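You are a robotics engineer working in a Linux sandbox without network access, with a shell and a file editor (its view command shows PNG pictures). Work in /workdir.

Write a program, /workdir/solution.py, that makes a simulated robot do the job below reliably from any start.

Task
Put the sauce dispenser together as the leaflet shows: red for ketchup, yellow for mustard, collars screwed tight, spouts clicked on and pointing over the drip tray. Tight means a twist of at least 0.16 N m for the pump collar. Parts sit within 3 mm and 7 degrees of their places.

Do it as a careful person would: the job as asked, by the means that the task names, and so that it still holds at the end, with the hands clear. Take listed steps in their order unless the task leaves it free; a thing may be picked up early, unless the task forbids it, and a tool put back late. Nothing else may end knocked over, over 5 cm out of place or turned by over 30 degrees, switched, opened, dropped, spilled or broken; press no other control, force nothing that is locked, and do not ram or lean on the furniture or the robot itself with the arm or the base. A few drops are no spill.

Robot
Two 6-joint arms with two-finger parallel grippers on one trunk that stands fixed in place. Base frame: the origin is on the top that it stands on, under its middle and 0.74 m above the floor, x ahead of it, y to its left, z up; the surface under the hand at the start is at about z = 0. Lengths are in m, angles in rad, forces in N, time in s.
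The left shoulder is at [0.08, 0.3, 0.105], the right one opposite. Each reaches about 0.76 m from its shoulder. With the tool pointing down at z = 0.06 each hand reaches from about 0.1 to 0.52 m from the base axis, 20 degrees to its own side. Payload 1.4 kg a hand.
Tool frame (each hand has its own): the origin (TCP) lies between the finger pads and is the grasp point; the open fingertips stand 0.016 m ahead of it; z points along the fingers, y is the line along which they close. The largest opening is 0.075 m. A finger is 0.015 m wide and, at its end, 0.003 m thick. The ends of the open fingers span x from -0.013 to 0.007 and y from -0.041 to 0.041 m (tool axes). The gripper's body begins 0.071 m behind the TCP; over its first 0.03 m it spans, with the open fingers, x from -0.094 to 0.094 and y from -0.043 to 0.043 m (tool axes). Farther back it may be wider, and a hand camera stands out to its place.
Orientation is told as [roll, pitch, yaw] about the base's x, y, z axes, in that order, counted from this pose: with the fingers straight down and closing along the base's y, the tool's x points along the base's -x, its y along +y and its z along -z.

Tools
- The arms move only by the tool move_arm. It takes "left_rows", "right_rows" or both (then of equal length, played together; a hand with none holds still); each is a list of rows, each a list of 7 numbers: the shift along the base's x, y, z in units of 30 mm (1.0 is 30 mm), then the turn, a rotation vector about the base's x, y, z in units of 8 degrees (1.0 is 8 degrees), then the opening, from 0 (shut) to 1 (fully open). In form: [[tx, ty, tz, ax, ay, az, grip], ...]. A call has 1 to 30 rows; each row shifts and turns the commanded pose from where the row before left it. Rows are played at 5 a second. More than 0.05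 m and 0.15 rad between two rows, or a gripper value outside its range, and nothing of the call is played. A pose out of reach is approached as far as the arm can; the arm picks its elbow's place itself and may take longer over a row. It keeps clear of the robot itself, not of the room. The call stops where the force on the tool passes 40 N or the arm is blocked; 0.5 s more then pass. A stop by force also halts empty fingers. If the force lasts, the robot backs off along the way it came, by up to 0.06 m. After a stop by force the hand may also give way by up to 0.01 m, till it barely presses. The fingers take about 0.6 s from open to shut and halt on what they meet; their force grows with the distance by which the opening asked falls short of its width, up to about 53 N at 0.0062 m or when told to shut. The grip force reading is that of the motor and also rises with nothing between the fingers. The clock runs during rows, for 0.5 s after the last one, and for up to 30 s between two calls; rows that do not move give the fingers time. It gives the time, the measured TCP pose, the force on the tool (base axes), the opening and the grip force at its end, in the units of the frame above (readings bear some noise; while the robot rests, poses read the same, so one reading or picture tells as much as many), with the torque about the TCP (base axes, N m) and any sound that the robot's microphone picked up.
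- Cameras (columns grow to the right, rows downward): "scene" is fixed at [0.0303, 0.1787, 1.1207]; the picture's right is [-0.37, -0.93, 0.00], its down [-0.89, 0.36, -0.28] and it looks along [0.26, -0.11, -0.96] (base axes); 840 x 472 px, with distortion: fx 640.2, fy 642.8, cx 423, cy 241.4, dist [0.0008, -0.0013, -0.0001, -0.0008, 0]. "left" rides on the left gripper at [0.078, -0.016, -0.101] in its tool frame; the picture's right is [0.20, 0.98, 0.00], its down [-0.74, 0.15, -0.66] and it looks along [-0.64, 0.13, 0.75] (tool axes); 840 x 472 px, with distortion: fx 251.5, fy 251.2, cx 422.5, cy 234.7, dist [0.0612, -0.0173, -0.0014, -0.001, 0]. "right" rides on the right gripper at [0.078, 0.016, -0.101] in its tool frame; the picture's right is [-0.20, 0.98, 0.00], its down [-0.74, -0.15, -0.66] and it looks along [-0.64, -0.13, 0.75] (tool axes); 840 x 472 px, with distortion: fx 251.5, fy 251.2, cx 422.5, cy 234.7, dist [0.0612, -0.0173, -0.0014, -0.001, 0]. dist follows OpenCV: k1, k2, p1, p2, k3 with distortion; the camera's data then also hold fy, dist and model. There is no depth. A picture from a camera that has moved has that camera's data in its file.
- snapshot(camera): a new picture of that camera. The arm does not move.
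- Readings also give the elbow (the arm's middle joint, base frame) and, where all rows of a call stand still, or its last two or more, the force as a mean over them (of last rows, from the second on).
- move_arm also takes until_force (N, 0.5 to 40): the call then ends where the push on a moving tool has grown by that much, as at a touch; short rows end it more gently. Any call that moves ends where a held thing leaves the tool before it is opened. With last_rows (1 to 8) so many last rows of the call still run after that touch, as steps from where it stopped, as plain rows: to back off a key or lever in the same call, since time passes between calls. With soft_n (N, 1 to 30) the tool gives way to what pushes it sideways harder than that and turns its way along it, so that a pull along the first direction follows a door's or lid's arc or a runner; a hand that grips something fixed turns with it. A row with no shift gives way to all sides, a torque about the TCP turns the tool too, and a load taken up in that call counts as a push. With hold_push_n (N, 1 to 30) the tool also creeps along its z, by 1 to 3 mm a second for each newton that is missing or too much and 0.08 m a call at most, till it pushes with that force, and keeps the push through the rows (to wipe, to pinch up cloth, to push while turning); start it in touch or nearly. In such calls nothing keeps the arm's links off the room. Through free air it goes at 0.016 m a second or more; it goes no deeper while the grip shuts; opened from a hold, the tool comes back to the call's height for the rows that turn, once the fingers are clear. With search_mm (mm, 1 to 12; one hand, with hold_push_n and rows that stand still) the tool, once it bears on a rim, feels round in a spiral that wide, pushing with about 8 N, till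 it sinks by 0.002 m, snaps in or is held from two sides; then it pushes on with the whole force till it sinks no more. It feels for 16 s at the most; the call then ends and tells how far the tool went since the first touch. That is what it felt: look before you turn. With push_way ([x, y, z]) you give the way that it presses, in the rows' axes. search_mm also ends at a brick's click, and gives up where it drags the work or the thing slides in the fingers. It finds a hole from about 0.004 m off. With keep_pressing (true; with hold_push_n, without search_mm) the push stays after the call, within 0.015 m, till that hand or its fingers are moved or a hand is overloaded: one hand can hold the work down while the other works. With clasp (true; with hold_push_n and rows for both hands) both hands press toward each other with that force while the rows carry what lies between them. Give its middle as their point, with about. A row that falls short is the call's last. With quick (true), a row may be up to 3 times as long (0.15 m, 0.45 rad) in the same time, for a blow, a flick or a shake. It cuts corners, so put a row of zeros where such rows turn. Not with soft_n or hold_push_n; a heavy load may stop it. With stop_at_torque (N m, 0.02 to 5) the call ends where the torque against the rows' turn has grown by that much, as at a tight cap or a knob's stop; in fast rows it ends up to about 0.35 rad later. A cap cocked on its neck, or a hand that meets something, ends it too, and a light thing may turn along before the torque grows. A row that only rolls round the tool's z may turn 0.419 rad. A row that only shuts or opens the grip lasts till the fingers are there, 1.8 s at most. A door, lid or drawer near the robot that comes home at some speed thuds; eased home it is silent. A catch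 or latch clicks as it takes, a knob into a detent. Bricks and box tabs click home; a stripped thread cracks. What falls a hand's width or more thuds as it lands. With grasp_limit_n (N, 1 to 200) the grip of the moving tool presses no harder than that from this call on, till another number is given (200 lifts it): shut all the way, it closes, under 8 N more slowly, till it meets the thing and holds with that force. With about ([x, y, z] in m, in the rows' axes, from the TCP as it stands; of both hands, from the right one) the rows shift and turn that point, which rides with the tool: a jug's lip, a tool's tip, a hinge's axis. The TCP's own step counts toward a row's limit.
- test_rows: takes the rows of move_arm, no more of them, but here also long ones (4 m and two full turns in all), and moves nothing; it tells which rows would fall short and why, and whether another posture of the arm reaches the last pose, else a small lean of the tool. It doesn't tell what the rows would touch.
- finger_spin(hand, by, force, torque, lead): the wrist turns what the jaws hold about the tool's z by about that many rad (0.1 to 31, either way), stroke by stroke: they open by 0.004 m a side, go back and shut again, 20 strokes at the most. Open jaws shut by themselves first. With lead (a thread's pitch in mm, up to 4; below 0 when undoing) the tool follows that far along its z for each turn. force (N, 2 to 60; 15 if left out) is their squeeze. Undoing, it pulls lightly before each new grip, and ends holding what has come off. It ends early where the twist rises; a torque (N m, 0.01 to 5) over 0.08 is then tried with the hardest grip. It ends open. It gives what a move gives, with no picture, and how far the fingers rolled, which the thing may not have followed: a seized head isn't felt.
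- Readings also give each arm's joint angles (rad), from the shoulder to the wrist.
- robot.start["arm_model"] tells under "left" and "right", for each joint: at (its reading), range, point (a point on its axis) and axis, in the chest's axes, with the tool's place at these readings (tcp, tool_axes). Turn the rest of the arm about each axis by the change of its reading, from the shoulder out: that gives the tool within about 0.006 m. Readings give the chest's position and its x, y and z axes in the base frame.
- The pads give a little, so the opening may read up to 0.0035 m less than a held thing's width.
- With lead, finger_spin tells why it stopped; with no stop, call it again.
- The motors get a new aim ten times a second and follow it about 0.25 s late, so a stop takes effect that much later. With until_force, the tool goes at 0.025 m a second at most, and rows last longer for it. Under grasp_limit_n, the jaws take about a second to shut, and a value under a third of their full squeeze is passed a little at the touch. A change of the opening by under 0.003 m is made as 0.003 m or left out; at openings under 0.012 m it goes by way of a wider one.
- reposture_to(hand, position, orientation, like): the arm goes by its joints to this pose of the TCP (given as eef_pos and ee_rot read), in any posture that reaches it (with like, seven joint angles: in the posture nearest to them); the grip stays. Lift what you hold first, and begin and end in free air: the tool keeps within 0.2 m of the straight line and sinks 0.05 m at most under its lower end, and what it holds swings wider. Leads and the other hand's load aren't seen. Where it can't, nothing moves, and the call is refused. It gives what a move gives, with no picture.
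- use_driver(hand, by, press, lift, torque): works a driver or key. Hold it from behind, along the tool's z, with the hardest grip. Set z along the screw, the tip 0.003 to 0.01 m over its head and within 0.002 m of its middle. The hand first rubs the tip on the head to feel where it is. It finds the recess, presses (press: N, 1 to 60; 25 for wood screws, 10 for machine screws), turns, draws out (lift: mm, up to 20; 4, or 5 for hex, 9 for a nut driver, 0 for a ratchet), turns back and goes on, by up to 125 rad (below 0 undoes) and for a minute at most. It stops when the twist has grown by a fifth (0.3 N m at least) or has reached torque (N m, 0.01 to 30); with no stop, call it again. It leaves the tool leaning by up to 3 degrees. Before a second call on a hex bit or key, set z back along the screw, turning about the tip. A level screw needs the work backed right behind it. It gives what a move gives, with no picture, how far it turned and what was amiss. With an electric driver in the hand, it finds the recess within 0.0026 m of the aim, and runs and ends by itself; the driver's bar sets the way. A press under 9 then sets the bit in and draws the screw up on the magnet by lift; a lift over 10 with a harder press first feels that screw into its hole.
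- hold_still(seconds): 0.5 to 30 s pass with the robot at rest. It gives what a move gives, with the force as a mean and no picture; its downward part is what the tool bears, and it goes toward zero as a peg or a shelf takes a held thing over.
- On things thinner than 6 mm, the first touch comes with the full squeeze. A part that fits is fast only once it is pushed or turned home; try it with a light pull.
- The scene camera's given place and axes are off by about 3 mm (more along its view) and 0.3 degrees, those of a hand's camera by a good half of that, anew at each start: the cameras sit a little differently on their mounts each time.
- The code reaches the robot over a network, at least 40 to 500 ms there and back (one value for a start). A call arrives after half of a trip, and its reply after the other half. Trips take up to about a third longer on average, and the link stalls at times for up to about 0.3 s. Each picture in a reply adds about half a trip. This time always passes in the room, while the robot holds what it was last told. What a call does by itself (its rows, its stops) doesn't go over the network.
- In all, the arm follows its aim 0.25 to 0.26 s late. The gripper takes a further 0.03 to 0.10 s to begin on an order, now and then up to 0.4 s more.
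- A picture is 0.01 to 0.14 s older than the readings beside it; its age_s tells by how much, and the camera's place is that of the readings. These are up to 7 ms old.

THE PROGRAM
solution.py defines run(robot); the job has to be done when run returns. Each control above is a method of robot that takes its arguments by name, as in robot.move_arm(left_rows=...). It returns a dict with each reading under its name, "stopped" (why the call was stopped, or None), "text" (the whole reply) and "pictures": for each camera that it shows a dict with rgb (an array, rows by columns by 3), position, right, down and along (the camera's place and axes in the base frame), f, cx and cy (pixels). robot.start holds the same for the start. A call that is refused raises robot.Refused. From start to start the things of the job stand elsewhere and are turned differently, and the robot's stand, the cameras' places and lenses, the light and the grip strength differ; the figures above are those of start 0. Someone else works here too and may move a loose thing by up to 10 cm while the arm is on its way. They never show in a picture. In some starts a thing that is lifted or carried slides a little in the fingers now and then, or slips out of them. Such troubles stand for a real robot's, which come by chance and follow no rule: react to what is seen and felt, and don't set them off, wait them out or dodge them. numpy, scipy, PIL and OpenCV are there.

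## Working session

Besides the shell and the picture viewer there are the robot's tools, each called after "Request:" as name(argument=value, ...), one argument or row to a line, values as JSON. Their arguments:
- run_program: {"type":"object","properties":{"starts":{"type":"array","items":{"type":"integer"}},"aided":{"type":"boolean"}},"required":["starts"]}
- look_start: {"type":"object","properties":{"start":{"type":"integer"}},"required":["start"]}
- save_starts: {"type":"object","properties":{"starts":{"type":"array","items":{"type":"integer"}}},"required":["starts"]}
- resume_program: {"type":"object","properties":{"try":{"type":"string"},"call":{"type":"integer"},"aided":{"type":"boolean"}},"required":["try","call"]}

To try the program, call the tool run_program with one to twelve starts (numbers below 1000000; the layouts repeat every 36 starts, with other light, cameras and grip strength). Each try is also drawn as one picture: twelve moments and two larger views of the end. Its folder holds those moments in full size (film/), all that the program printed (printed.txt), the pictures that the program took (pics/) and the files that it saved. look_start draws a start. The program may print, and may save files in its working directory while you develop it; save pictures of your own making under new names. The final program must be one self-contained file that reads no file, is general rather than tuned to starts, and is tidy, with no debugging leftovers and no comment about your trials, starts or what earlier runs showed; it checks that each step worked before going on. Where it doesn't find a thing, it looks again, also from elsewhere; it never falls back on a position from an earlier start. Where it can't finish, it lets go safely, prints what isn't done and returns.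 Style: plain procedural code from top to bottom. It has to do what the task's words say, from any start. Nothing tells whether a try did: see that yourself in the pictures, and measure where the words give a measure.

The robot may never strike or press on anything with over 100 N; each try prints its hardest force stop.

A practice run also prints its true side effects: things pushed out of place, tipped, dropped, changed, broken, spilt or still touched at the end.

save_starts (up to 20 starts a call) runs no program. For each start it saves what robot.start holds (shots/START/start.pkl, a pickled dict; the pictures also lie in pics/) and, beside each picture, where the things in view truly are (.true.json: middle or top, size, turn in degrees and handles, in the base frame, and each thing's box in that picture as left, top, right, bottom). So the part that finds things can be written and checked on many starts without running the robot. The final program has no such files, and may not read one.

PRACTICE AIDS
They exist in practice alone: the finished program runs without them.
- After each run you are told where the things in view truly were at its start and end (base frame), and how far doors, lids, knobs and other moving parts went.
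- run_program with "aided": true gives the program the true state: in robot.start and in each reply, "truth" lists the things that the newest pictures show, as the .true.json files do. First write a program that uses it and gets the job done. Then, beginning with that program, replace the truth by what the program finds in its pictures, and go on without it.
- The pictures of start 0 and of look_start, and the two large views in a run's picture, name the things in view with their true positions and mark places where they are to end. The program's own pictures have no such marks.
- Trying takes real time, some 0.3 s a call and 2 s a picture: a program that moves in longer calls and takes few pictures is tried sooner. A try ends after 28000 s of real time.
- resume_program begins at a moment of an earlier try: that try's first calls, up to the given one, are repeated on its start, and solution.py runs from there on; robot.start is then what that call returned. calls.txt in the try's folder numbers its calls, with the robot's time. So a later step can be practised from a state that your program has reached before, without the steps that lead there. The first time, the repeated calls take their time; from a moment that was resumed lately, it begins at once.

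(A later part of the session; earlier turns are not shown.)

Request:
run_program(
  starts=[328,329,330,331,332,333,334,335,336],
)

```text
start 328: the program ran to its end; ended at 1611 s after 1109 calls; force stops 0; side effects: none; picture: runs/062_start328/film.png
truly, at the start (base frame, m): sauce dispenser middle [0.359, 0.026, 0.052], turned -93.0 degrees; drip tray middle [0.475, 0.422, 0.011], turned -91.0 degrees; pump barrel middle [0.441, 0.235, 0.049], turned -127.0 degrees; valve ball middle [0.373, -0.232, 0.01], turned -28.0 degrees; pump spring middle [0.549, 0.047, 0.02], turned -149.0 degrees; pump plunger middle [0.45, -0.137, 0.04], turned 153.0 degrees; pump barrel middle [0.299, -0.163, 0.049], turned 106.0 degrees; valve ball middle [0.566, -0.321, 0.01], turned 70.0 degrees; pump spring middle [0.554, -0.049, 0.02], turned 123.0 degrees; pump plunger middle [0.572, 0.335, 0.04], turned -34.0 degrees; pump collar middle [0.308, 0.418, 0.02], turned -39.0 degrees; pump spout middle [0.27, 0.228, 0.015], turned -89.0 degrees; pump collar middle [0.336, -0.305, 0.02], turned 110.0 degrees; pump spout middle [0.193, 0.017, 0.015], turned 180.0 degrees; ball rest middle [0.48, -0.26, 0.007], turned -90.0 degrees; leaflet middle [0.705, 0.012, 0.133], turned -90.0 degrees
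truly, at the end (base frame, m): sauce dispenser middle [0.359, 0.026, 0.052], turned -93.0 degrees; drip tray middle [0.306, 0.027, 0.015], turned 88.0 degrees; pump plunger middle [0.393, 0.085, 0.135], turned 167.0 degrees; pump plunger middle [0.387, -0.035, 0.135], turned -92.0 degrees; pump collar middle [0.393, 0.084, 0.112], turned -115.0 degrees; pump spout middle [0.358, 0.086, 0.178], turned -92.0 degrees; pump collar middle [0.388, -0.036, 0.112], turned 139.0 degrees; pump spout middle [0.352, -0.034, 0.178], turned -92.0 degrees
Setback: the spring won't go into its place
Setback: the spring won't go into its place
Setback: the collar slipped out of the fingers
The dispenser is put together.

start 329: the program ran to its end; ended at 1471 s after 990 calls; force stops 0; side effects: none; picture: runs/062_start329/film.png
truly, at the start (base frame, m): sauce dispenser middle [0.375, 0.015, 0.052], turned -89.0 degrees; drip tray middle [0.485, 0.363, 0.011], turned -168.0 degrees; pump barrel middle [0.249, 0.229, 0.049], turned -66.0 degrees; valve ball middle [0.475, -0.147, 0.01], turned -148.0 degrees; pump spring middle [0.481, 0.272, 0.02], turned -44.0 degrees; pump plunger middle [0.267, -0.263, 0.04], turned 170.0 degrees; pump barrel middle [0.38, -0.176, 0.049], turned 31.0 degrees; valve ball middle [0.527, 0.049, 0.01], turned -119.0 degrees; pump spring middle [0.252, -0.039, 0.02], turned -98.0 degrees; pump plunger middle [0.172, 0.153, 0.04], turned -47.0 degrees; pump collar middle [0.424, 0.198, 0.02], turned -176.0 degrees; pump spout middle [0.519, 0.131, 0.015], turned 2.0 degrees; pump collar middle [0.277, -0.397, 0.02], turned -173.0 degrees; pump spout middle [0.523, -0.033, 0.015], turned 0.0 degrees; ball rest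 middle [0.48, -0.26, 0.007], turned -90.0 degrees; leaflet middle [0.686, 0.05, 0.133], turned -86.0 degrees
truly, at the end (base frame, m): sauce dispenser middle [0.375, 0.015, 0.052], turned -89.0 degrees; drip tray middle [0.323, 0.013, 0.015], turned 92.0 degrees; pump plunger middle [0.405, 0.076, 0.135], turned -119.0 degrees; pump plunger middle [0.408, -0.044, 0.135], turned -80.0 degrees; pump collar middle [0.405, 0.076, 0.112], turned -162.0 degrees; pump spout middle [0.369, 0.075, 0.178], turned -89.0 degrees; pump collar middle [0.408, -0.044, 0.112], turned -75.0 degrees; pump spout middle [0.373, -0.046, 0.178], turned -87.0 degrees
Setback: the collar is no longer where it was
The dispenser is put together.

start 330: the program ran to its end; ended at 1394 s after 879 calls; force stops 0; side effects: none; picture: runs/062_start330/film.png
truly, at the start (base frame, m): sauce dispenser middle [0.246, 0.048, 0.052], turned -173.0 degrees; drip tray middle [0.407, 0.357, 0.011], turned -90.0 degrees; pump barrel middle [0.289, 0.331, 0.049], turned 150.0 degrees; valve ball middle [0.476, -0.208, 0.01], turned -18.0 degrees; pump spring middle [0.5, 0.231, 0.02], turned -82.0 degrees; pump plunger middle [0.521, -0.065, 0.04], turned -33.0 degrees; pump barrel middle [0.444, 0.125, 0.049], turned -75.0 degrees; valve ball middle [0.488, -0.163, 0.01], turned -6.0 degrees; pump spring middle [0.195, -0.115, 0.02], turned 40.0 degrees; pump plunger middle [0.146, 0.209, 0.04], turned -164.0 degrees; pump spout middle [0.287, 0.248, 0.015], turned -99.0 degrees; pump collar middle [0.344, -0.093, 0.02], turned -175.0 degrees; pump spout middle [0.313, -0.322, 0.015], turned -44.0 degrees; ball rest middle [0.43, -0.21, 0.007], turned -90.0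 degrees; leaflet middle [0.659, 0.154, 0.133], turned -92.0 degrees; yellow mustard refill middle [0.68, -0.55, 0.13], turned -85.0 degrees
truly, at the end (base frame, m): sauce dispenser middle [0.246, 0.048, 0.052], turned -174.0 degrees; drip tray middle [0.241, 0.101, 0.015], turned -174.0 degrees; pump plunger middle [0.309, 0.024, 0.135], turned -18.0 degrees; pump plunger middle [0.19, 0.01, 0.135], turned 173.0 degrees; pump collar middle [0.309, 0.023, 0.112], turned -138.0 degrees; pump spout middle [0.305, 0.059, 0.178], turned -173.0 degrees; pump collar middle [0.19, 0.01, 0.112], turned -169.0 degrees; pump spout middle [0.186, 0.045, 0.178], turned -174.0 degrees
The dispenser is put together.

start 331: the program ran to its end; ended at 2143 s after 1098 calls; force stops 0; side effects: none; picture: runs/062_start331/film.png
truly, at the start (base frame, m): sauce dispenser middle [0.333, 0.298, 0.052], turned 9.0 degrees; drip tray middle [0.779, 0.31, 0.011], turned -37.0 degrees; pump barrel middle [0.614, 0.352, 0.049], turned -150.0 degrees; valve ball middle [0.272, -0.183, 0.01], turned -46.0 degrees; pump spring middle [0.46, 0.172, 0.02], turned -87.0 degrees; pump plunger middle [0.554, 0.076, 0.04], turned -136.0 degrees; pump barrel middle [0.232, -0.246, 0.049], turned -28.0 degrees; valve ball middle [0.438, -0.054, 0.01], turned -57.0 degrees; pump spring middle [0.267, 0.066, 0.02], turned -13.0 degrees; pump plunger middle [0.559, 0.191, 0.04], turned 92.0 degrees; pump collar middle [0.631, 0.502, 0.02], turned 103.0 degrees; pump spout middle [0.437, 0.512, 0.015], turned -148.0 degrees; pump collar middle [0.469, 0.017, 0.02], turned 129.0 degrees; pump spout middle [0.149, -0.038, 0.015], turned -39.0 degrees; ball rest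 middle [0.297, -0.099, 0.007], turned -135.0 degrees; yellow mustard refill middle [0.233, -0.516, 0.13], turned -130.0 degrees
truly, at the end (base frame, m): sauce dispenser middle [0.333, 0.298, 0.052], turned 9.0 degrees; drip tray middle [0.341, 0.247, 0.015], turned 9.0 degrees; pump plunger middle [0.268, 0.321, 0.135], turned -73.0 degrees; pump plunger middle [0.387, 0.339, 0.135], turned 100.0 degrees; pump collar middle [0.387, 0.339, 0.112], turned 77.0 degrees; pump spout middle [0.274, 0.286, 0.178], turned 9.0 degrees; pump collar middle [0.269, 0.32, 0.112], turned -179.0 degrees; pump spout middle [0.393, 0.304, 0.178], turned 9.0 degrees; yellow mustard refill middle [0.233, -0.516, 0.13], turned -130.0 degrees
Setback: the collar slipped out of the fingers
Setback: the collar is no longer where it was
The dispenser is put together.

start 332: the program ran to its end; ended at 1411 s after 925 calls; force stops 0; side effects: none; picture: runs/062_start332/film.png
truly, at the start (base frame, m): sauce dispenser middle [0.288, 0.055, 0.052], turned 176.0 degrees; drip tray middle [0.59, 0.48, 0.011], turned -167.0 degrees; pump barrel middle [0.524, 0.17, 0.049], turned 18.0 degrees; valve ball middle [0.319, -0.265, 0.01], turned 60.0 degrees; pump spring middle [0.331, 0.403, 0.02], turned -91.0 degrees; pump plunger middle [0.561, -0.066, 0.04], turned -101.0 degrees; pump barrel middle [0.388, -0.242, 0.049], turned -22.0 degrees; valve ball middle [0.483, -0.279, 0.01], turned -173.0 degrees; pump spring middle [0.201, -0.08, 0.02], turned -140.0 degrees; pump plunger middle [0.469, 0.228, 0.04], turned 178.0 degrees; pump collar middle [0.246, 0.393, 0.02], turned -24.0 degrees; pump spout middle [0.166, 0.222, 0.015], turned 6.0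 degrees; pump collar middle [0.384, -0.136, 0.02], turned -5.0 degrees; pump spout middle [0.489, 0.019, 0.015], turned 53.0 degrees; ball rest middle [0.48, -0.16, 0.007], turned -90.0 degrees; leaflet middle [0.703, 0.171, 0.133], turned -90.0 degrees
truly, at the end (base frame, m): sauce dispenser middle [0.288, 0.055, 0.052], turned 176.0 degrees; drip tray middle [0.29, 0.106, 0.015], turned 176.0 degrees; pump plunger middle [0.346, 0.02, 0.135], turned -74.0 degrees; pump plunger middle [0.226, 0.027, 0.135], turned 133.0 degrees; pump collar middle [0.346, 0.02, 0.112], turned -131.0 degrees; pump spout middle [0.349, 0.055, 0.178], turned 176.0 degrees; pump collar middle [0.226, 0.027, 0.112], turned 33.0 degrees; pump spout middle [0.229, 0.062, 0.178], turned 176.0 degrees
Setback: the barrel slipped out of the fingers
Setback: no free way for the arm
Setback: the hand can't get to the spout
The dispenser is put together.

start 333: the program ran to its end; ended at 1345 s after 885 calls; force stops 0; side effects: none; picture: runs/062_start333/film.png
truly, at the start (base frame, m): sauce dispenser middle [0.344, 0.056, 0.052], turned 14.0 degrees; drip tray middle [0.566, 0.318, 0.011], turned -75.0 degrees; pump barrel middle [0.15, 0.141, 0.049], turned -152.0 degrees; valve ball middle [0.33, -0.265, 0.01], turned 40.0 degrees; pump spring middle [0.36, 0.223, 0.02], turned 6.0 degrees; pump plunger middle [0.45, -0.177, 0.04], turned -121.0 degrees; pump barrel middle [0.526, 0.085, 0.049], turned -111.0 degrees; valve ball middle [0.263, -0.237, 0.01], turned -92.0 degrees; pump spring middle [0.504, 0.019, 0.02], turned -3.0 degrees; pump plunger middle [0.266, 0.311, 0.04], turned 129.0 degrees; pump collar middle [0.441, 0.283, 0.02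], turned 165.0 degrees; pump spout middle [0.274, 0.416, 0.015], turned -173.0 degrees; pump collar middle [0.531, -0.103, 0.02], turned 55.0 degrees; pump spout middle [0.281, -0.155, 0.015], turned 27.0 degrees; ball rest middle [0.48, -0.26, 0.007], turned -90.0 degrees; leaflet middle [0.699, -0.022, 0.133], turned -88.0 degrees
truly, at the end (base frame, m): sauce dispenser middle [0.344, 0.056, 0.052], turned 14.0 degrees; drip tray middle [0.356, 0.005, 0.015], turned 13.0 degrees; pump plunger middle [0.278, 0.072, 0.135], turned -77.0 degrees; pump plunger middle [0.394, 0.101, 0.135], turned 51.0 degrees; pump collar middle [0.278, 0.072, 0.112], turned 112.0 degrees; pump spout middle [0.286, 0.038, 0.178], turned 14.0 degrees; pump collar middle [0.394, 0.101, 0.112], turned 77.0 degrees; pump spout middle [0.403, 0.066, 0.178], turned 14.0 degrees
Setback: the tray is no longer where it was
The dispenser is put together.

start 334: the program ran to its end; ended at 1460 s after 900 calls; force stops 0; side effects: none; picture: runs/062_start334/film.png
truly, at the start (base frame, m): sauce dispenser middle [0.303, 0.05, 0.052], turned -178.0 degrees; drip tray middle [0.519, 0.19, 0.011], turned -96.0 degrees; pump barrel middle [0.48, 0.028, 0.049], turned 20.0 degrees; valve ball middle [0.527, -0.142, 0.01], turned -170.0 degrees; pump spring middle [0.336, 0.281, 0.02], turned -175.0 degrees; pump plunger middle [0.548, -0.263, 0.04], turned 65.0 degrees; pump barrel middle [0.465, -0.131, 0.049], turned -110.0 degrees; valve ball middle [0.236, -0.185, 0.01], turned -29.0 degrees; pump spring middle [0.559, -0.069, 0.02], turned -20.0 degrees; pump plunger middle [0.36, 0.333, 0.04], turned 44.0 degrees; pump collar middle [0.533, 0.435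, 0.02], turned 53.0 degrees; pump spout middle [0.236, 0.228, 0.015], turned 165.0 degrees; pump collar middle [0.367, -0.253, 0.02], turned -113.0 degrees; pump spout middle [0.406, -0.452, 0.015], turned 106.0 degrees; ball rest middle [0.48, -0.26, 0.007], turned -90.0 degrees; leaflet middle [0.702, 0.061, 0.133], turned -89.0 degrees
truly, at the end (base frame, m): sauce dispenser middle [0.303, 0.05, 0.052], turned -178.0 degrees; drip tray middle [0.304, 0.102, 0.015], turned -178.0 degrees; pump plunger middle [0.364, 0.02, 0.135], turned 98.0 degrees; pump plunger middle [0.244, 0.017, 0.135], turned -22.0 degrees; pump collar middle [0.244, 0.017, 0.112], turned -25.0 degrees; pump spout middle [0.362, 0.055, 0.178], turned -177.0 degrees; pump collar middle [0.364, 0.02, 0.112], turned -82.0 degrees; pump spout middle [0.244, 0.052, 0.178], turned -179.0 degrees
The dispenser is put together.

start 335: the program ran to its end; ended at 1385 s after 929 calls; force stops 0; side effects: none; picture: runs/062_start335/film.png
truly, at the start (base frame, m): sauce dispenser middle [0.236, 0.123, 0.052], turned -77.0 degrees; drip tray middle [0.461, 0.403, 0.011], turned -44.0 degrees; pump barrel middle [0.376, 0.561, 0.049], turned 171.0 degrees; valve ball middle [0.365, -0.091, 0.01], turned 157.0 degrees; pump spring middle [0.433, 0.096, 0.02], turned -88.0 degrees; pump plunger middle [0.38, 0.004, 0.04], turned -81.0 degrees; pump barrel middle [0.422, 0.248, 0.049], turned -114.0 degrees; valve ball middle [0.525, -0.123, 0.01], turned -25.0 degrees; pump spring middle [0.461, 0.014, 0.02], turned -135.0 degrees; pump plunger middle [0.547, 0.242, 0.04], turned 130.0 degrees; pump spout middle [0.507, 0.113, 0.015], turned 18.0 degrees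; pump collar middle [0.528, -0.275, 0.02], turned 18.0 degrees; pump spout middle [0.328, -0.169, 0.015], turned -94.0 degrees; ball rest middle [0.48, -0.16, 0.007], turned -90.0 degrees; leaflet middle [0.71, 0.168, 0.133], turned -87.0 degrees; yellow mustard refill middle [0.73, -0.5, 0.13], turned -85.0 degrees
truly, at the end (base frame, m): sauce dispenser middle [0.236, 0.123, 0.052], turned -77.0 degrees; drip tray middle [0.184, 0.113, 0.015], turned 103.0 degrees; pump plunger middle [0.253, 0.189, 0.135], turned -97.0 degrees; pump plunger middle [0.279, 0.071, 0.135], turned 80.0 degrees; pump collar middle [0.254, 0.189, 0.112], turned -13.0 degrees; pump spout middle [0.219, 0.18, 0.178], turned -76.0 degrees; pump collar middle [0.28, 0.072, 0.112], turned 79.0 degrees; pump spout middle [0.245, 0.064, 0.178], turned -78.0 degrees
Setback: the tray has been moved
The dispenser is put together.

start 336: the program ran to its end; ended at 1644 s after 1096 calls; force stops 0; side effects: none; picture: runs/062_start336/film.png
truly, at the start (base frame, m): sauce dispenser middle [0.37, 0.139, 0.052], turned -136.0 degrees; drip tray middle [0.607, 0.249, 0.011], turned -141.0 degrees; pump barrel middle [0.523, 0.315, 0.049], turned 131.0 degrees; valve ball middle [0.384, -0.035, 0.01], turned 93.0 degrees; pump spring middle [0.33, 0.328, 0.02], turned 47.0 degrees; pump plunger middle [0.114, -0.197, 0.04], turned -47.0 degrees; pump barrel middle [0.539, 0.111, 0.049], turned 22.0 degrees; valve ball middle [0.262, -0.047, 0.01], turned 40.0 degrees; pump spring middle [0.293, -0.236, 0.02], turned 150.0 degrees; pump plunger middle [0.591, 0.377, 0.04], turned 66.0 degrees; pump collar middle [0.827, 0.363, 0.02], turned -65.0 degrees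; pump spout middle [0.459, 0.438, 0.015], turned -145.0 degrees; pump collar middle [0.188, -0.084, 0.02], turned 40.0 degrees; pump spout middle [0.025, -0.151, 0.015], turned -54.0 degrees; ball rest middle [0.262, -0.134, 0.007], turned -135.0 degrees; yellow mustard refill middle [0.198, -0.552, 0.13], turned -130.0 degrees
truly, at the end (base frame, m): sauce dispenser middle [0.37, 0.139, 0.052], turned -136.0 degrees; drip tray middle [0.333, 0.176, 0.015], turned -136.0 degrees; pump plunger middle [0.435, 0.158, 0.135], turned 47.0 degrees; pump plunger middle [0.349, 0.074, 0.135], turned 22.0 degrees; pump collar middle [0.349, 0.074, 0.112], turned -119.0 degrees; pump spout middle [0.411, 0.184, 0.178], turned -137.0 degrees; pump collar middle [0.435, 0.158, 0.112], turned 86.0 degrees; pump spout middle [0.324, 0.099, 0.178], turned -135.0 degrees; yellow mustard refill middle [0.198, -0.552, 0.13], turned -130.0 degrees
Setback: the collar isn't in its place
The dispenser is put together.
```

```bash
cd /workdir && diff solution.py old/solution_062.py && echo same && wc -l solution.py && ls
```

```text
same
2645 solution.py
an.py
ba.py
ba2.py
ba3.py
build.py
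cal1.pkl
cal2.pkl
cal3.pkl
cal4.pkl
calib.py
cl.py
cm.py
cp.py
crop.py
dev.py
e.py
ed.py
errm.py
exp.py
exp1.py
exp_old.py
f.sh
hv.py
hx.py
hx2.py
jl.py
lg.py
lv.sh
maps.py
mont.py
o1.txt
o2.txt
off.py
old
picks.pkl
pics
pl.py
rel.py
rp.py
runs
shots
show.py
sl.py
solution.py
sq.py
src
st.sh
start0
sv.py
t.py
t1.py
t10.py
t11.py
t12.py
t13.py
t14.py
t15.py
t16.py
t17.py
t18.py
t19.py
t2.py
t20.py
t21.py
t22.py
t23.py
t3.py
t30.py
t31.py
t32.py
t33.py
t34.py
t35.py
t4.py
t5.py
t6.py
t7.py
t8.py
t9.py
tr.py
v
why.py
why2.py
```

Request:
run_program(
  starts=[337,338,339,340,341,342,343,344,345],
)

```text
start 337: the program ran to its end; ended at 1383 s after 909 calls; force stops 0; side effects: none; picture: runs/063_start337/film.png
truly, at the start (base frame, m): sauce dispenser middle [0.368, 0.162, 0.052], turned 102.0 degrees; drip tray middle [0.562, 0.437, 0.011], turned -156.0 degrees; pump barrel middle [0.545, 0.025, 0.049], turned -135.0 degrees; valve ball middle [0.367, -0.109, 0.01], turned 134.0 degrees; pump spring middle [0.548, 0.324, 0.02], turned 75.0 degrees; pump plunger middle [0.525, -0.063, 0.04], turned -55.0 degrees; pump barrel middle [0.249, -0.248, 0.049], turned -73.0 degrees; valve ball middle [0.524, -0.235, 0.01], turned 123.0 degrees; pump spring middle [0.421, -0.003, 0.02], turned 25.0 degrees; pump plunger middle [0.388, 0.346, 0.04], turned 179.0 degrees; pump collar middle [0.325, 0.482, 0.02], turned -41.0 degrees; pump spout middle [0.243, 0.375, 0.015], turned 55.0 degrees; pump collar middle [0.403, -0.253, 0.02], turned -118.0 degrees; pump spout middle [0.277, -0.052, 0.015], turned -114.0 degrees; ball rest middle [0.48, -0.16, 0.007], turned -90.0 degrees; leaflet middle [0.698, 0.142, 0.133], turned -90.0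 degrees
truly, at the end (base frame, m): sauce dispenser middle [0.368, 0.162, 0.052], turned 102.0 degrees; drip tray middle [0.42, 0.172, 0.015], turned 102.0 degrees; pump plunger middle [0.35, 0.097, 0.135], turned -23.0 degrees; pump plunger middle [0.325, 0.214, 0.135], turned 148.0 degrees; pump collar middle [0.35, 0.097, 0.112], turned -73.0 degrees; pump spout middle [0.384, 0.104, 0.178], turned 101.0 degrees; pump collar middle [0.325, 0.214, 0.112], turned -64.0 degrees; pump spout middle [0.359, 0.221, 0.178], turned 101.0 degrees
Setback: the collar is no longer where it was
The dispenser is put together.

start 338: the program ran to its end; ended at 1880 s after 943 calls; force stops 0; side effects: none; picture: runs/063_start338/film.png
truly, at the start (base frame, m): sauce dispenser middle [0.359, 0.03, 0.052], turned -90.0 degrees; drip tray middle [0.54, 0.182, 0.011], turned -84.0 degrees; pump barrel middle [0.489, 0.003, 0.049], turned 81.0 degrees; valve ball middle [0.571, -0.119, 0.01], turned 106.0 degrees; pump spring middle [0.47, 0.196, 0.02], turned -125.0 degrees; pump plunger middle [0.233, -0.052, 0.04], turned -12.0 degrees; pump barrel middle [0.333, -0.186, 0.049], turned -49.0 degrees; valve ball middle [0.367, -0.121, 0.01], turned -34.0 degrees; pump spring middle [0.635, -0.26, 0.02], turned -66.0 degrees; pump plunger middle [0.408, 0.351, 0.04], turned -32.0 degrees; pump collar middle [0.35, 0.252, 0.02], turned 117.0 degrees; pump spout middle [0.597, 0.473, 0.015], turned 124.0 degrees; pump collar middle [0.399, -0.304, 0.02], turned -170.0 degrees; pump spout middle [0.195, 0.052, 0.015], turned 158.0 degrees; ball rest middle [0.48, -0.26, 0.007], turned -90.0 degrees; leaflet middle [0.714, 0.054, 0.133],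 turned -91.0 degrees
truly, at the end (base frame, m): sauce dispenser middle [0.359, 0.03, 0.052], turned -90.0 degrees; drip tray middle [0.306, 0.032, 0.015], turned -90.0 degrees; pump plunger middle [0.39, 0.09, 0.135], turned 14.0 degrees; pump plunger middle [0.389, -0.03, 0.135], turned -85.0 degrees; pump collar middle [0.39, 0.09, 0.112], turned 87.0 degrees; pump spout middle [0.355, 0.089, 0.178], turned -89.0 degrees; pump collar middle [0.39, -0.03, 0.112], turned -137.0 degrees; pump spout middle [0.352, -0.029, 0.177], turned -91.0 degrees
Setback: the barrel slipped out of the fingers
The dispenser is put together.

start 339: the program ran to its end; ended at 1565 s after 872 calls; force stops 0; side effects: none; picture: runs/063_start339/film.png
truly, at the start (base frame, m): sauce dispenser middle [0.299, -0.12, 0.052], turned 84.0 degrees; drip tray middle [0.521, 0.118, 0.011], turned -88.0 degrees; pump barrel middle [0.461, -0.159, 0.049], turned -178.0 degrees; valve ball middle [0.404, -0.492, 0.01], turned 168.0 degrees; pump spring middle [0.163, -0.085, 0.02], turned -27.0 degrees; pump plunger middle [0.256, -0.381, 0.04], turned 98.0 degrees; pump barrel middle [0.509, -0.295, 0.049], turned 75.0 degrees; valve ball middle [0.304, -0.31, 0.01], turned 109.0 degrees; pump spring middle [0.544, -0.173, 0.02], turned -124.0 degrees; pump plunger middle [0.475, -0.055, 0.04], turned 39.0 degrees; pump collar middle [0.361, 0.16, 0.02], turned -154.0 degrees; pump spout middle [0.112, 0.125, 0.015], turned -121.0 degrees; pump collar middle [0.394, -0.318, 0.02], turned -142.0 degrees; pump spout middle [0.579, -0.459, 0.015], turned 64.0 degrees; ball rest middle [0.48, -0.46, 0.007], turned -90.0 degrees; leaflet middle [0.715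, -0.133, 0.133], turned -94.0 degrees
truly, at the end (base frame, m): sauce dispenser middle [0.299, -0.121, 0.052], turned 83.0 degrees; drip tray middle [0.352, -0.128, 0.015], turned -97.0 degrees; pump plunger middle [0.261, -0.177, 0.135], turned -178.0 degrees; pump plunger middle [0.274, -0.057, 0.135], turned 53.0 degrees; pump collar middle [0.275, -0.057, 0.112], turned 173.0 degrees; pump spout middle [0.296, -0.18, 0.178], turned 84.0 degrees; pump collar middle [0.261, -0.177, 0.112], turned -117.0 degrees; pump spout middle [0.309, -0.062, 0.178], turned 83.0 degrees; ball rest middle [0.48, -0.46, 0.007], turned -90.0 degrees
The dispenser is put together.

start 340: the program ran to its end; ended at 1707 s after 887 calls; force stops 0; side effects: none; picture: runs/063_start340/film.png
truly, at the start (base frame, m): sauce dispenser middle [0.376, 0.042, 0.052], turned -89.0 degrees; drip tray middle [0.645, 0.323, 0.011], turned -165.0 degrees; pump barrel middle [0.177, 0.091, 0.049], turned -10.0 degrees; valve ball middle [0.534, 0.08, 0.01], turned -78.0 degrees; pump spring middle [0.428, -0.152, 0.02], turned -8.0 degrees; pump plunger middle [0.475, -0.357, 0.04], turned 74.0 degrees; pump barrel middle [0.408, -0.244, 0.049], turned 0.0 degrees; valve ball middle [0.564, -0.208, 0.01], turned -180.0 degrees; pump spring middle [0.505, -0.001, 0.02], turned -80.0 degrees; pump plunger middle [0.35, 0.249, 0.04], turned -152.0 degrees; pump collar middle [0.401, 0.382, 0.02], turned -167.0 degrees; pump spout middle [0.271, 0.281, 0.015], turned 23.0 degrees; pump collar middle [0.191, -0.029, 0.02], turned -10.0 degrees; pump spout middle [0.269, -0.246, 0.015], turned 4.0 degrees; ball rest middle [0.48, -0.26, 0.007], turned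 -90.0 degrees; leaflet middle [0.707, -0.02, 0.133], turned -95.0 degrees
truly, at the end (base frame, m): sauce dispenser middle [0.376, 0.042, 0.052], turned -89.0 degrees; drip tray middle [0.325, 0.042, 0.015], turned 92.0 degrees; pump plunger middle [0.406, 0.102, 0.135], turned 124.0 degrees; pump plunger middle [0.408, -0.018, 0.135], turned 175.0 degrees; pump collar middle [0.408, -0.018, 0.112], turned 148.0 degrees; pump spout middle [0.371, 0.1, 0.178], turned -88.0 degrees; pump collar middle [0.407, 0.102, 0.112], turned 28.0 degrees; pump spout middle [0.373, -0.019, 0.178], turned -89.0 degrees
Setback: the tray is no longer where it was
The dispenser is put together.

start 341: the program ran to its end; ended at 1756 s after 931 calls; force stops 0; side effects: none; picture: runs/063_start341/film.png
truly, at the start (base frame, m): sauce dispenser middle [0.359, 0.03, 0.052], turned -90.0 degrees; drip tray middle [0.541, 0.234, 0.011], turned -76.0 degrees; valve ball middle [0.353, -0.146, 0.01], turned 11.0 degrees; pump spring middle [0.196, 0.329, 0.02], turned 39.0 degrees; pump plunger middle [0.553, -0.039, 0.04], turned 7.0 degrees; pump barrel middle [0.212, -0.075, 0.049], turned -37.0 degrees; valve ball middle [0.559, 0.049, 0.01], turned 53.0 degrees; pump spring middle [0.481, 0.028, 0.02], turned 9.0 degrees; pump plunger middle [0.402, 0.36, 0.04], turned -97.0 degrees; pump collar middle [0.323, 0.321, 0.02], turned -65.0 degrees; pump spout middle [0.233, 0.203, 0.015], turned -100.0 degrees; pump collar middle [0.179, -0.167, 0.02], turned 4.0 degrees; pump spout middle [0.538, -0.128, 0.015], turned 37.0 degrees; ball rest middle [0.48, -0.26, 0.007], turned -90.0 degrees; leaflet middle [0.709, 0.084, 0.133], turned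 -92.0 degrees
truly, at the end (base frame, m): sauce dispenser middle [0.359, 0.03, 0.052], turned -90.0 degrees; drip tray middle [0.306, 0.03, 0.015], turned -90.0 degrees; pump plunger middle [0.39, 0.09, 0.135], turned 12.0 degrees; pump plunger middle [0.39, -0.03, 0.135], turned -154.0 degrees; pump collar middle [0.39, 0.09, 0.112], turned -119.0 degrees; pump spout middle [0.354, 0.089, 0.178], turned -89.0 degrees; pump collar middle [0.39, -0.03, 0.112], turned 34.0 degrees; pump spout middle [0.355, -0.03, 0.178], turned -90.0 degrees
The dispenser is put together.

start 342: the program ran to its end; ended at 1630 s after 973 calls; force stops 0; side effects: none; picture: runs/063_start342/film.png
truly, at the start (base frame, m): sauce dispenser middle [0.369, 0.126, 0.052], turned -89.0 degrees; drip tray middle [0.497, 0.544, 0.011], turned 98.0 degrees; pump barrel middle [0.571, 0.216, 0.049], turned -44.0 degrees; valve ball middle [0.387, -0.06, 0.01], turned -150.0 degrees; pump spring middle [0.328, -0.037, 0.02], turned -28.0 degrees; pump plunger middle [0.388, -0.222, 0.04], turned 161.0 degrees; pump barrel middle [0.531, 0.063, 0.049], turned 60.0 degrees; valve ball middle [0.567, -0.139, 0.01], turned -17.0 degrees; pump spring middle [0.232, 0.106, 0.02], turned -91.0 degrees; pump plunger middle [0.393, 0.355, 0.04], turned -130.0 degrees; pump collar middle [0.281, 0.568, 0.02], turned 51.0 degrees; pump spout middle [0.242, 0.314, 0.015], turned 132.0 degrees; pump collar middle [0.484, -0.313, 0.02], turned -109.0 degrees; pump spout middle [0.274, -0.094, 0.015], turned -1.0 degrees; ball rest middle [0.48, -0.16, 0.007], turned -90.0 degrees; yellow mustard refill middle [0.73, -0.5, 0.13], turned -85.0 degrees
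truly, at the end (base frame, m): sauce dispenser middle [0.369, 0.126, 0.052], turned -89.0 degrees; drip tray middle [0.317, 0.125, 0.015], turned 91.0 degrees; pump plunger middle [0.4, 0.186, 0.135], turned -142.0 degrees; pump plunger middle [0.402, 0.066, 0.135], turned -174.0 degrees; pump collar middle [0.4, 0.186, 0.112], turned -15.0 degrees; pump spout middle [0.365, 0.185, 0.178], turned -88.0 degrees; pump collar middle [0.402, 0.066, 0.112], turned -59.0 degrees; pump spout middle [0.367, 0.065, 0.178], turned -88.0 degrees
The dispenser is put together.

start 343: the program ran to its end; ended at 1715 s after 943 calls; force stops 0; side effects: none; picture: runs/063_start343/film.png
truly, at the start (base frame, m): sauce dispenser middle [0.355, 0.102, 0.052], turned -92.0 degrees; drip tray middle [0.481, 0.336, 0.011], turned 107.0 degrees; pump barrel middle [0.527, 0.074, 0.049], turned 79.0 degrees; valve ball middle [0.247, -0.056, 0.01], turned 123.0 degrees; pump spring middle [0.331, 0.574, 0.02], turned -19.0 degrees; pump plunger middle [0.193, 0.112, 0.04], turned 77.0 degrees; pump barrel middle [0.402, -0.099, 0.049], turned 31.0 degrees; valve ball middle [0.486, -0.286, 0.01], turned -150.0 degrees; pump spring middle [0.227, 0.189, 0.02], turned -178.0 degrees; pump plunger middle [0.23, 0.254, 0.04], turned 92.0 degrees; pump collar middle [0.371, 0.311, 0.02], turned 64.0 degrees; pump collar middle [0.348, -0.214, 0.02], turned 136.0 degrees; pump spout middle [0.608, -0.187, 0.015], turned 55.0 degrees; ball rest middle [0.48, -0.16, 0.007], turned -90.0 degrees; leaflet middle [0.702, 0.122, 0.133], turned -84.0 degrees; yellow mustard refill middle [0.73, -0.5, 0.13], turned -85.0 degrees
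truly, at the end (base frame, m): sauce dispenser middle [0.355, 0.102, 0.052], turned -92.0 degrees; drip tray middle [0.302, 0.104, 0.015], turned 87.0 degrees; pump plunger middle [0.389, 0.16, 0.135], turned 84.0 degrees; pump plunger middle [0.384, 0.041, 0.135], turned 29.0 degrees; pump collar middle [0.389, 0.161, 0.112], turned 53.0 degrees; pump spout middle [0.354, 0.162, 0.178], turned -93.0 degrees; pump collar middle [0.384, 0.041, 0.112], turned 166.0 degrees; pump spout middle [0.349, 0.042, 0.178], turned -92.0 degrees
Setback: the barrel slipped out of the fingers
The dispenser is put together.

start 344: the program ran to its end; ended at 1383 s after 831 calls; force stops 0; side effects: none; picture: runs/063_start344/film.png
truly, at the start (base frame, m): sauce dispenser middle [0.375, 0.164, 0.052], turned -89.0 degrees; drip tray middle [0.206, 0.326, 0.011], turned -63.0 degrees; pump barrel middle [0.277, 0.545, 0.049], turned -167.0 degrees; valve ball middle [0.486, -0.112, 0.024], turned 86.0 degrees; pump spring middle [0.303, 0.349, 0.02], turned -92.0 degrees; pump plunger middle [0.552, -0.067, 0.04], turned 111.0 degrees; pump barrel middle [0.47, -0.244, 0.049], turned -100.0 degrees; valve ball middle [0.543, -0.257, 0.01], turned 0.0 degrees; pump spring middle [0.577, 0.104, 0.02], turned 88.0 degrees; pump plunger middle [0.506, 0.255, 0.04], turned 19.0 degrees; pump collar middle [0.53, 0.176, 0.02], turned -54.0 degrees; pump spout middle [0.206, 0.136, 0.015], turned -63.0 degrees; pump collar middle [0.284, -0.176, 0.02], turned 177.0 degrees; pump spout middle [0.217, -0.032, 0.015], turned -4.0 degrees; ball rest middle [0.453, -0.081, 0.007], turned -69.0 degrees; leaflet middle [0.721, 0.143, 0.133], turned -89.0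 degrees
truly, at the end (base frame, m): sauce dispenser middle [0.375, 0.164, 0.052], turned -90.0 degrees; drip tray middle [0.323, 0.163, 0.015], turned 91.0 degrees; pump plunger middle [0.406, 0.224, 0.135], turned 132.0 degrees; pump plunger middle [0.407, 0.104, 0.135], turned 12.0 degrees; pump collar middle [0.407, 0.104, 0.112], turned -22.0 degrees; pump spout middle [0.371, 0.224, 0.178], turned -89.0 degrees; pump collar middle [0.406, 0.224, 0.112], turned -131.0 degrees; pump spout middle [0.372, 0.104, 0.178], turned -89.0 degrees
The dispenser is put together.

start 345: the program ran to its end; ended at 1451 s after 954 calls; force stops 0; side effects: none; picture: runs/063_start345/film.png
truly, at the start (base frame, m): sauce dispenser middle [0.317, 0.068, 0.052], turned -91.0 degrees; drip tray middle [0.469, 0.403, 0.011], turned 102.0 degrees; pump barrel middle [0.15, 0.023, 0.049], turned -12.0 degrees; valve ball middle [0.448, -0.044, 0.01], turned 118.0 degrees; pump spring middle [0.192, 0.181, 0.02], turned 172.0 degrees; pump plunger middle [0.323, -0.182, 0.04], turned -66.0 degrees; pump barrel middle [0.408, -0.111, 0.049], turned -60.0 degrees; valve ball middle [0.515, -0.234, 0.01], turned -29.0 degrees; pump spring middle [0.439, 0.239, 0.02], turned 16.0 degrees; pump plunger middle [0.444, 0.13, 0.04], turned -131.0 degrees; pump collar middle [0.138, 0.42, 0.02], turned -161.0 degrees; pump spout middle [0.25, 0.293, 0.015], turned 177.0 degrees; pump collar middle [0.217, -0.119, 0.02], turned 94.0 degrees; pump spout middle [0.462, -0.323, 0.015], turned 95.0 degrees; ball rest middle [0.43, -0.21, 0.007], turned -90.0 degrees; leaflet middle [0.658, 0.093, 0.133], turned -92.0 degrees
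truly, at the end (base frame, m): sauce dispenser middle [0.317, 0.068, 0.052], turned -91.0 degrees; drip tray middle [0.266, 0.068, 0.015], turned 90.0 degrees; pump plunger middle [0.35, 0.128, 0.135], turned -31.0 degrees; pump plunger middle [0.348, 0.008, 0.135], turned -145.0 degrees; pump collar middle [0.348, 0.008, 0.112], turned -91.0 degrees; pump spout middle [0.315, 0.128, 0.178], turned -91.0 degrees; pump collar middle [0.35, 0.128, 0.112], turned 121.0 degrees; pump spout middle [0.313, 0.007, 0.178], turned -90.0 degrees; ball rest middle [0.43, -0.21, 0.007], turned -90.0 degrees
The dispenser is put together.
```

```bash
cd /workdir && python3 t30.py 063 && ls runs/063_start337 && cat t30.py
```

```text
calls.txt
film
film.png
pics
printed.txt
solution.py
import sys,glob,cv2,numpy as np,json
runs=sorted(glob.glob(f'runs/{sys.argv[1]}_start*'))
tiles=[]
for r in runs:
    fs=sorted(glob.glob(r+'/pics/*_left.png')+glob.glob(r+'/pics/*_right.png'),key=lambda f:int(f.split('/')[-1].split('_')[0]))
    f=fs[-1]
    im=cv2.imread(f)
    im=cv2.resize(im[0:400,100:740],(533,333))
    cv2.putText(im,r.split('start')[1],(5,22),0,0.7,(0,255,0),2)
    tiles.append(im)
while len(tiles)%3: tiles.append(0*tiles[0])
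cv2.imwrite('v/a.png',np.vstack([np.hstack(tiles[i:i+3]) for i in range(0,len(tiles),3)]))
```

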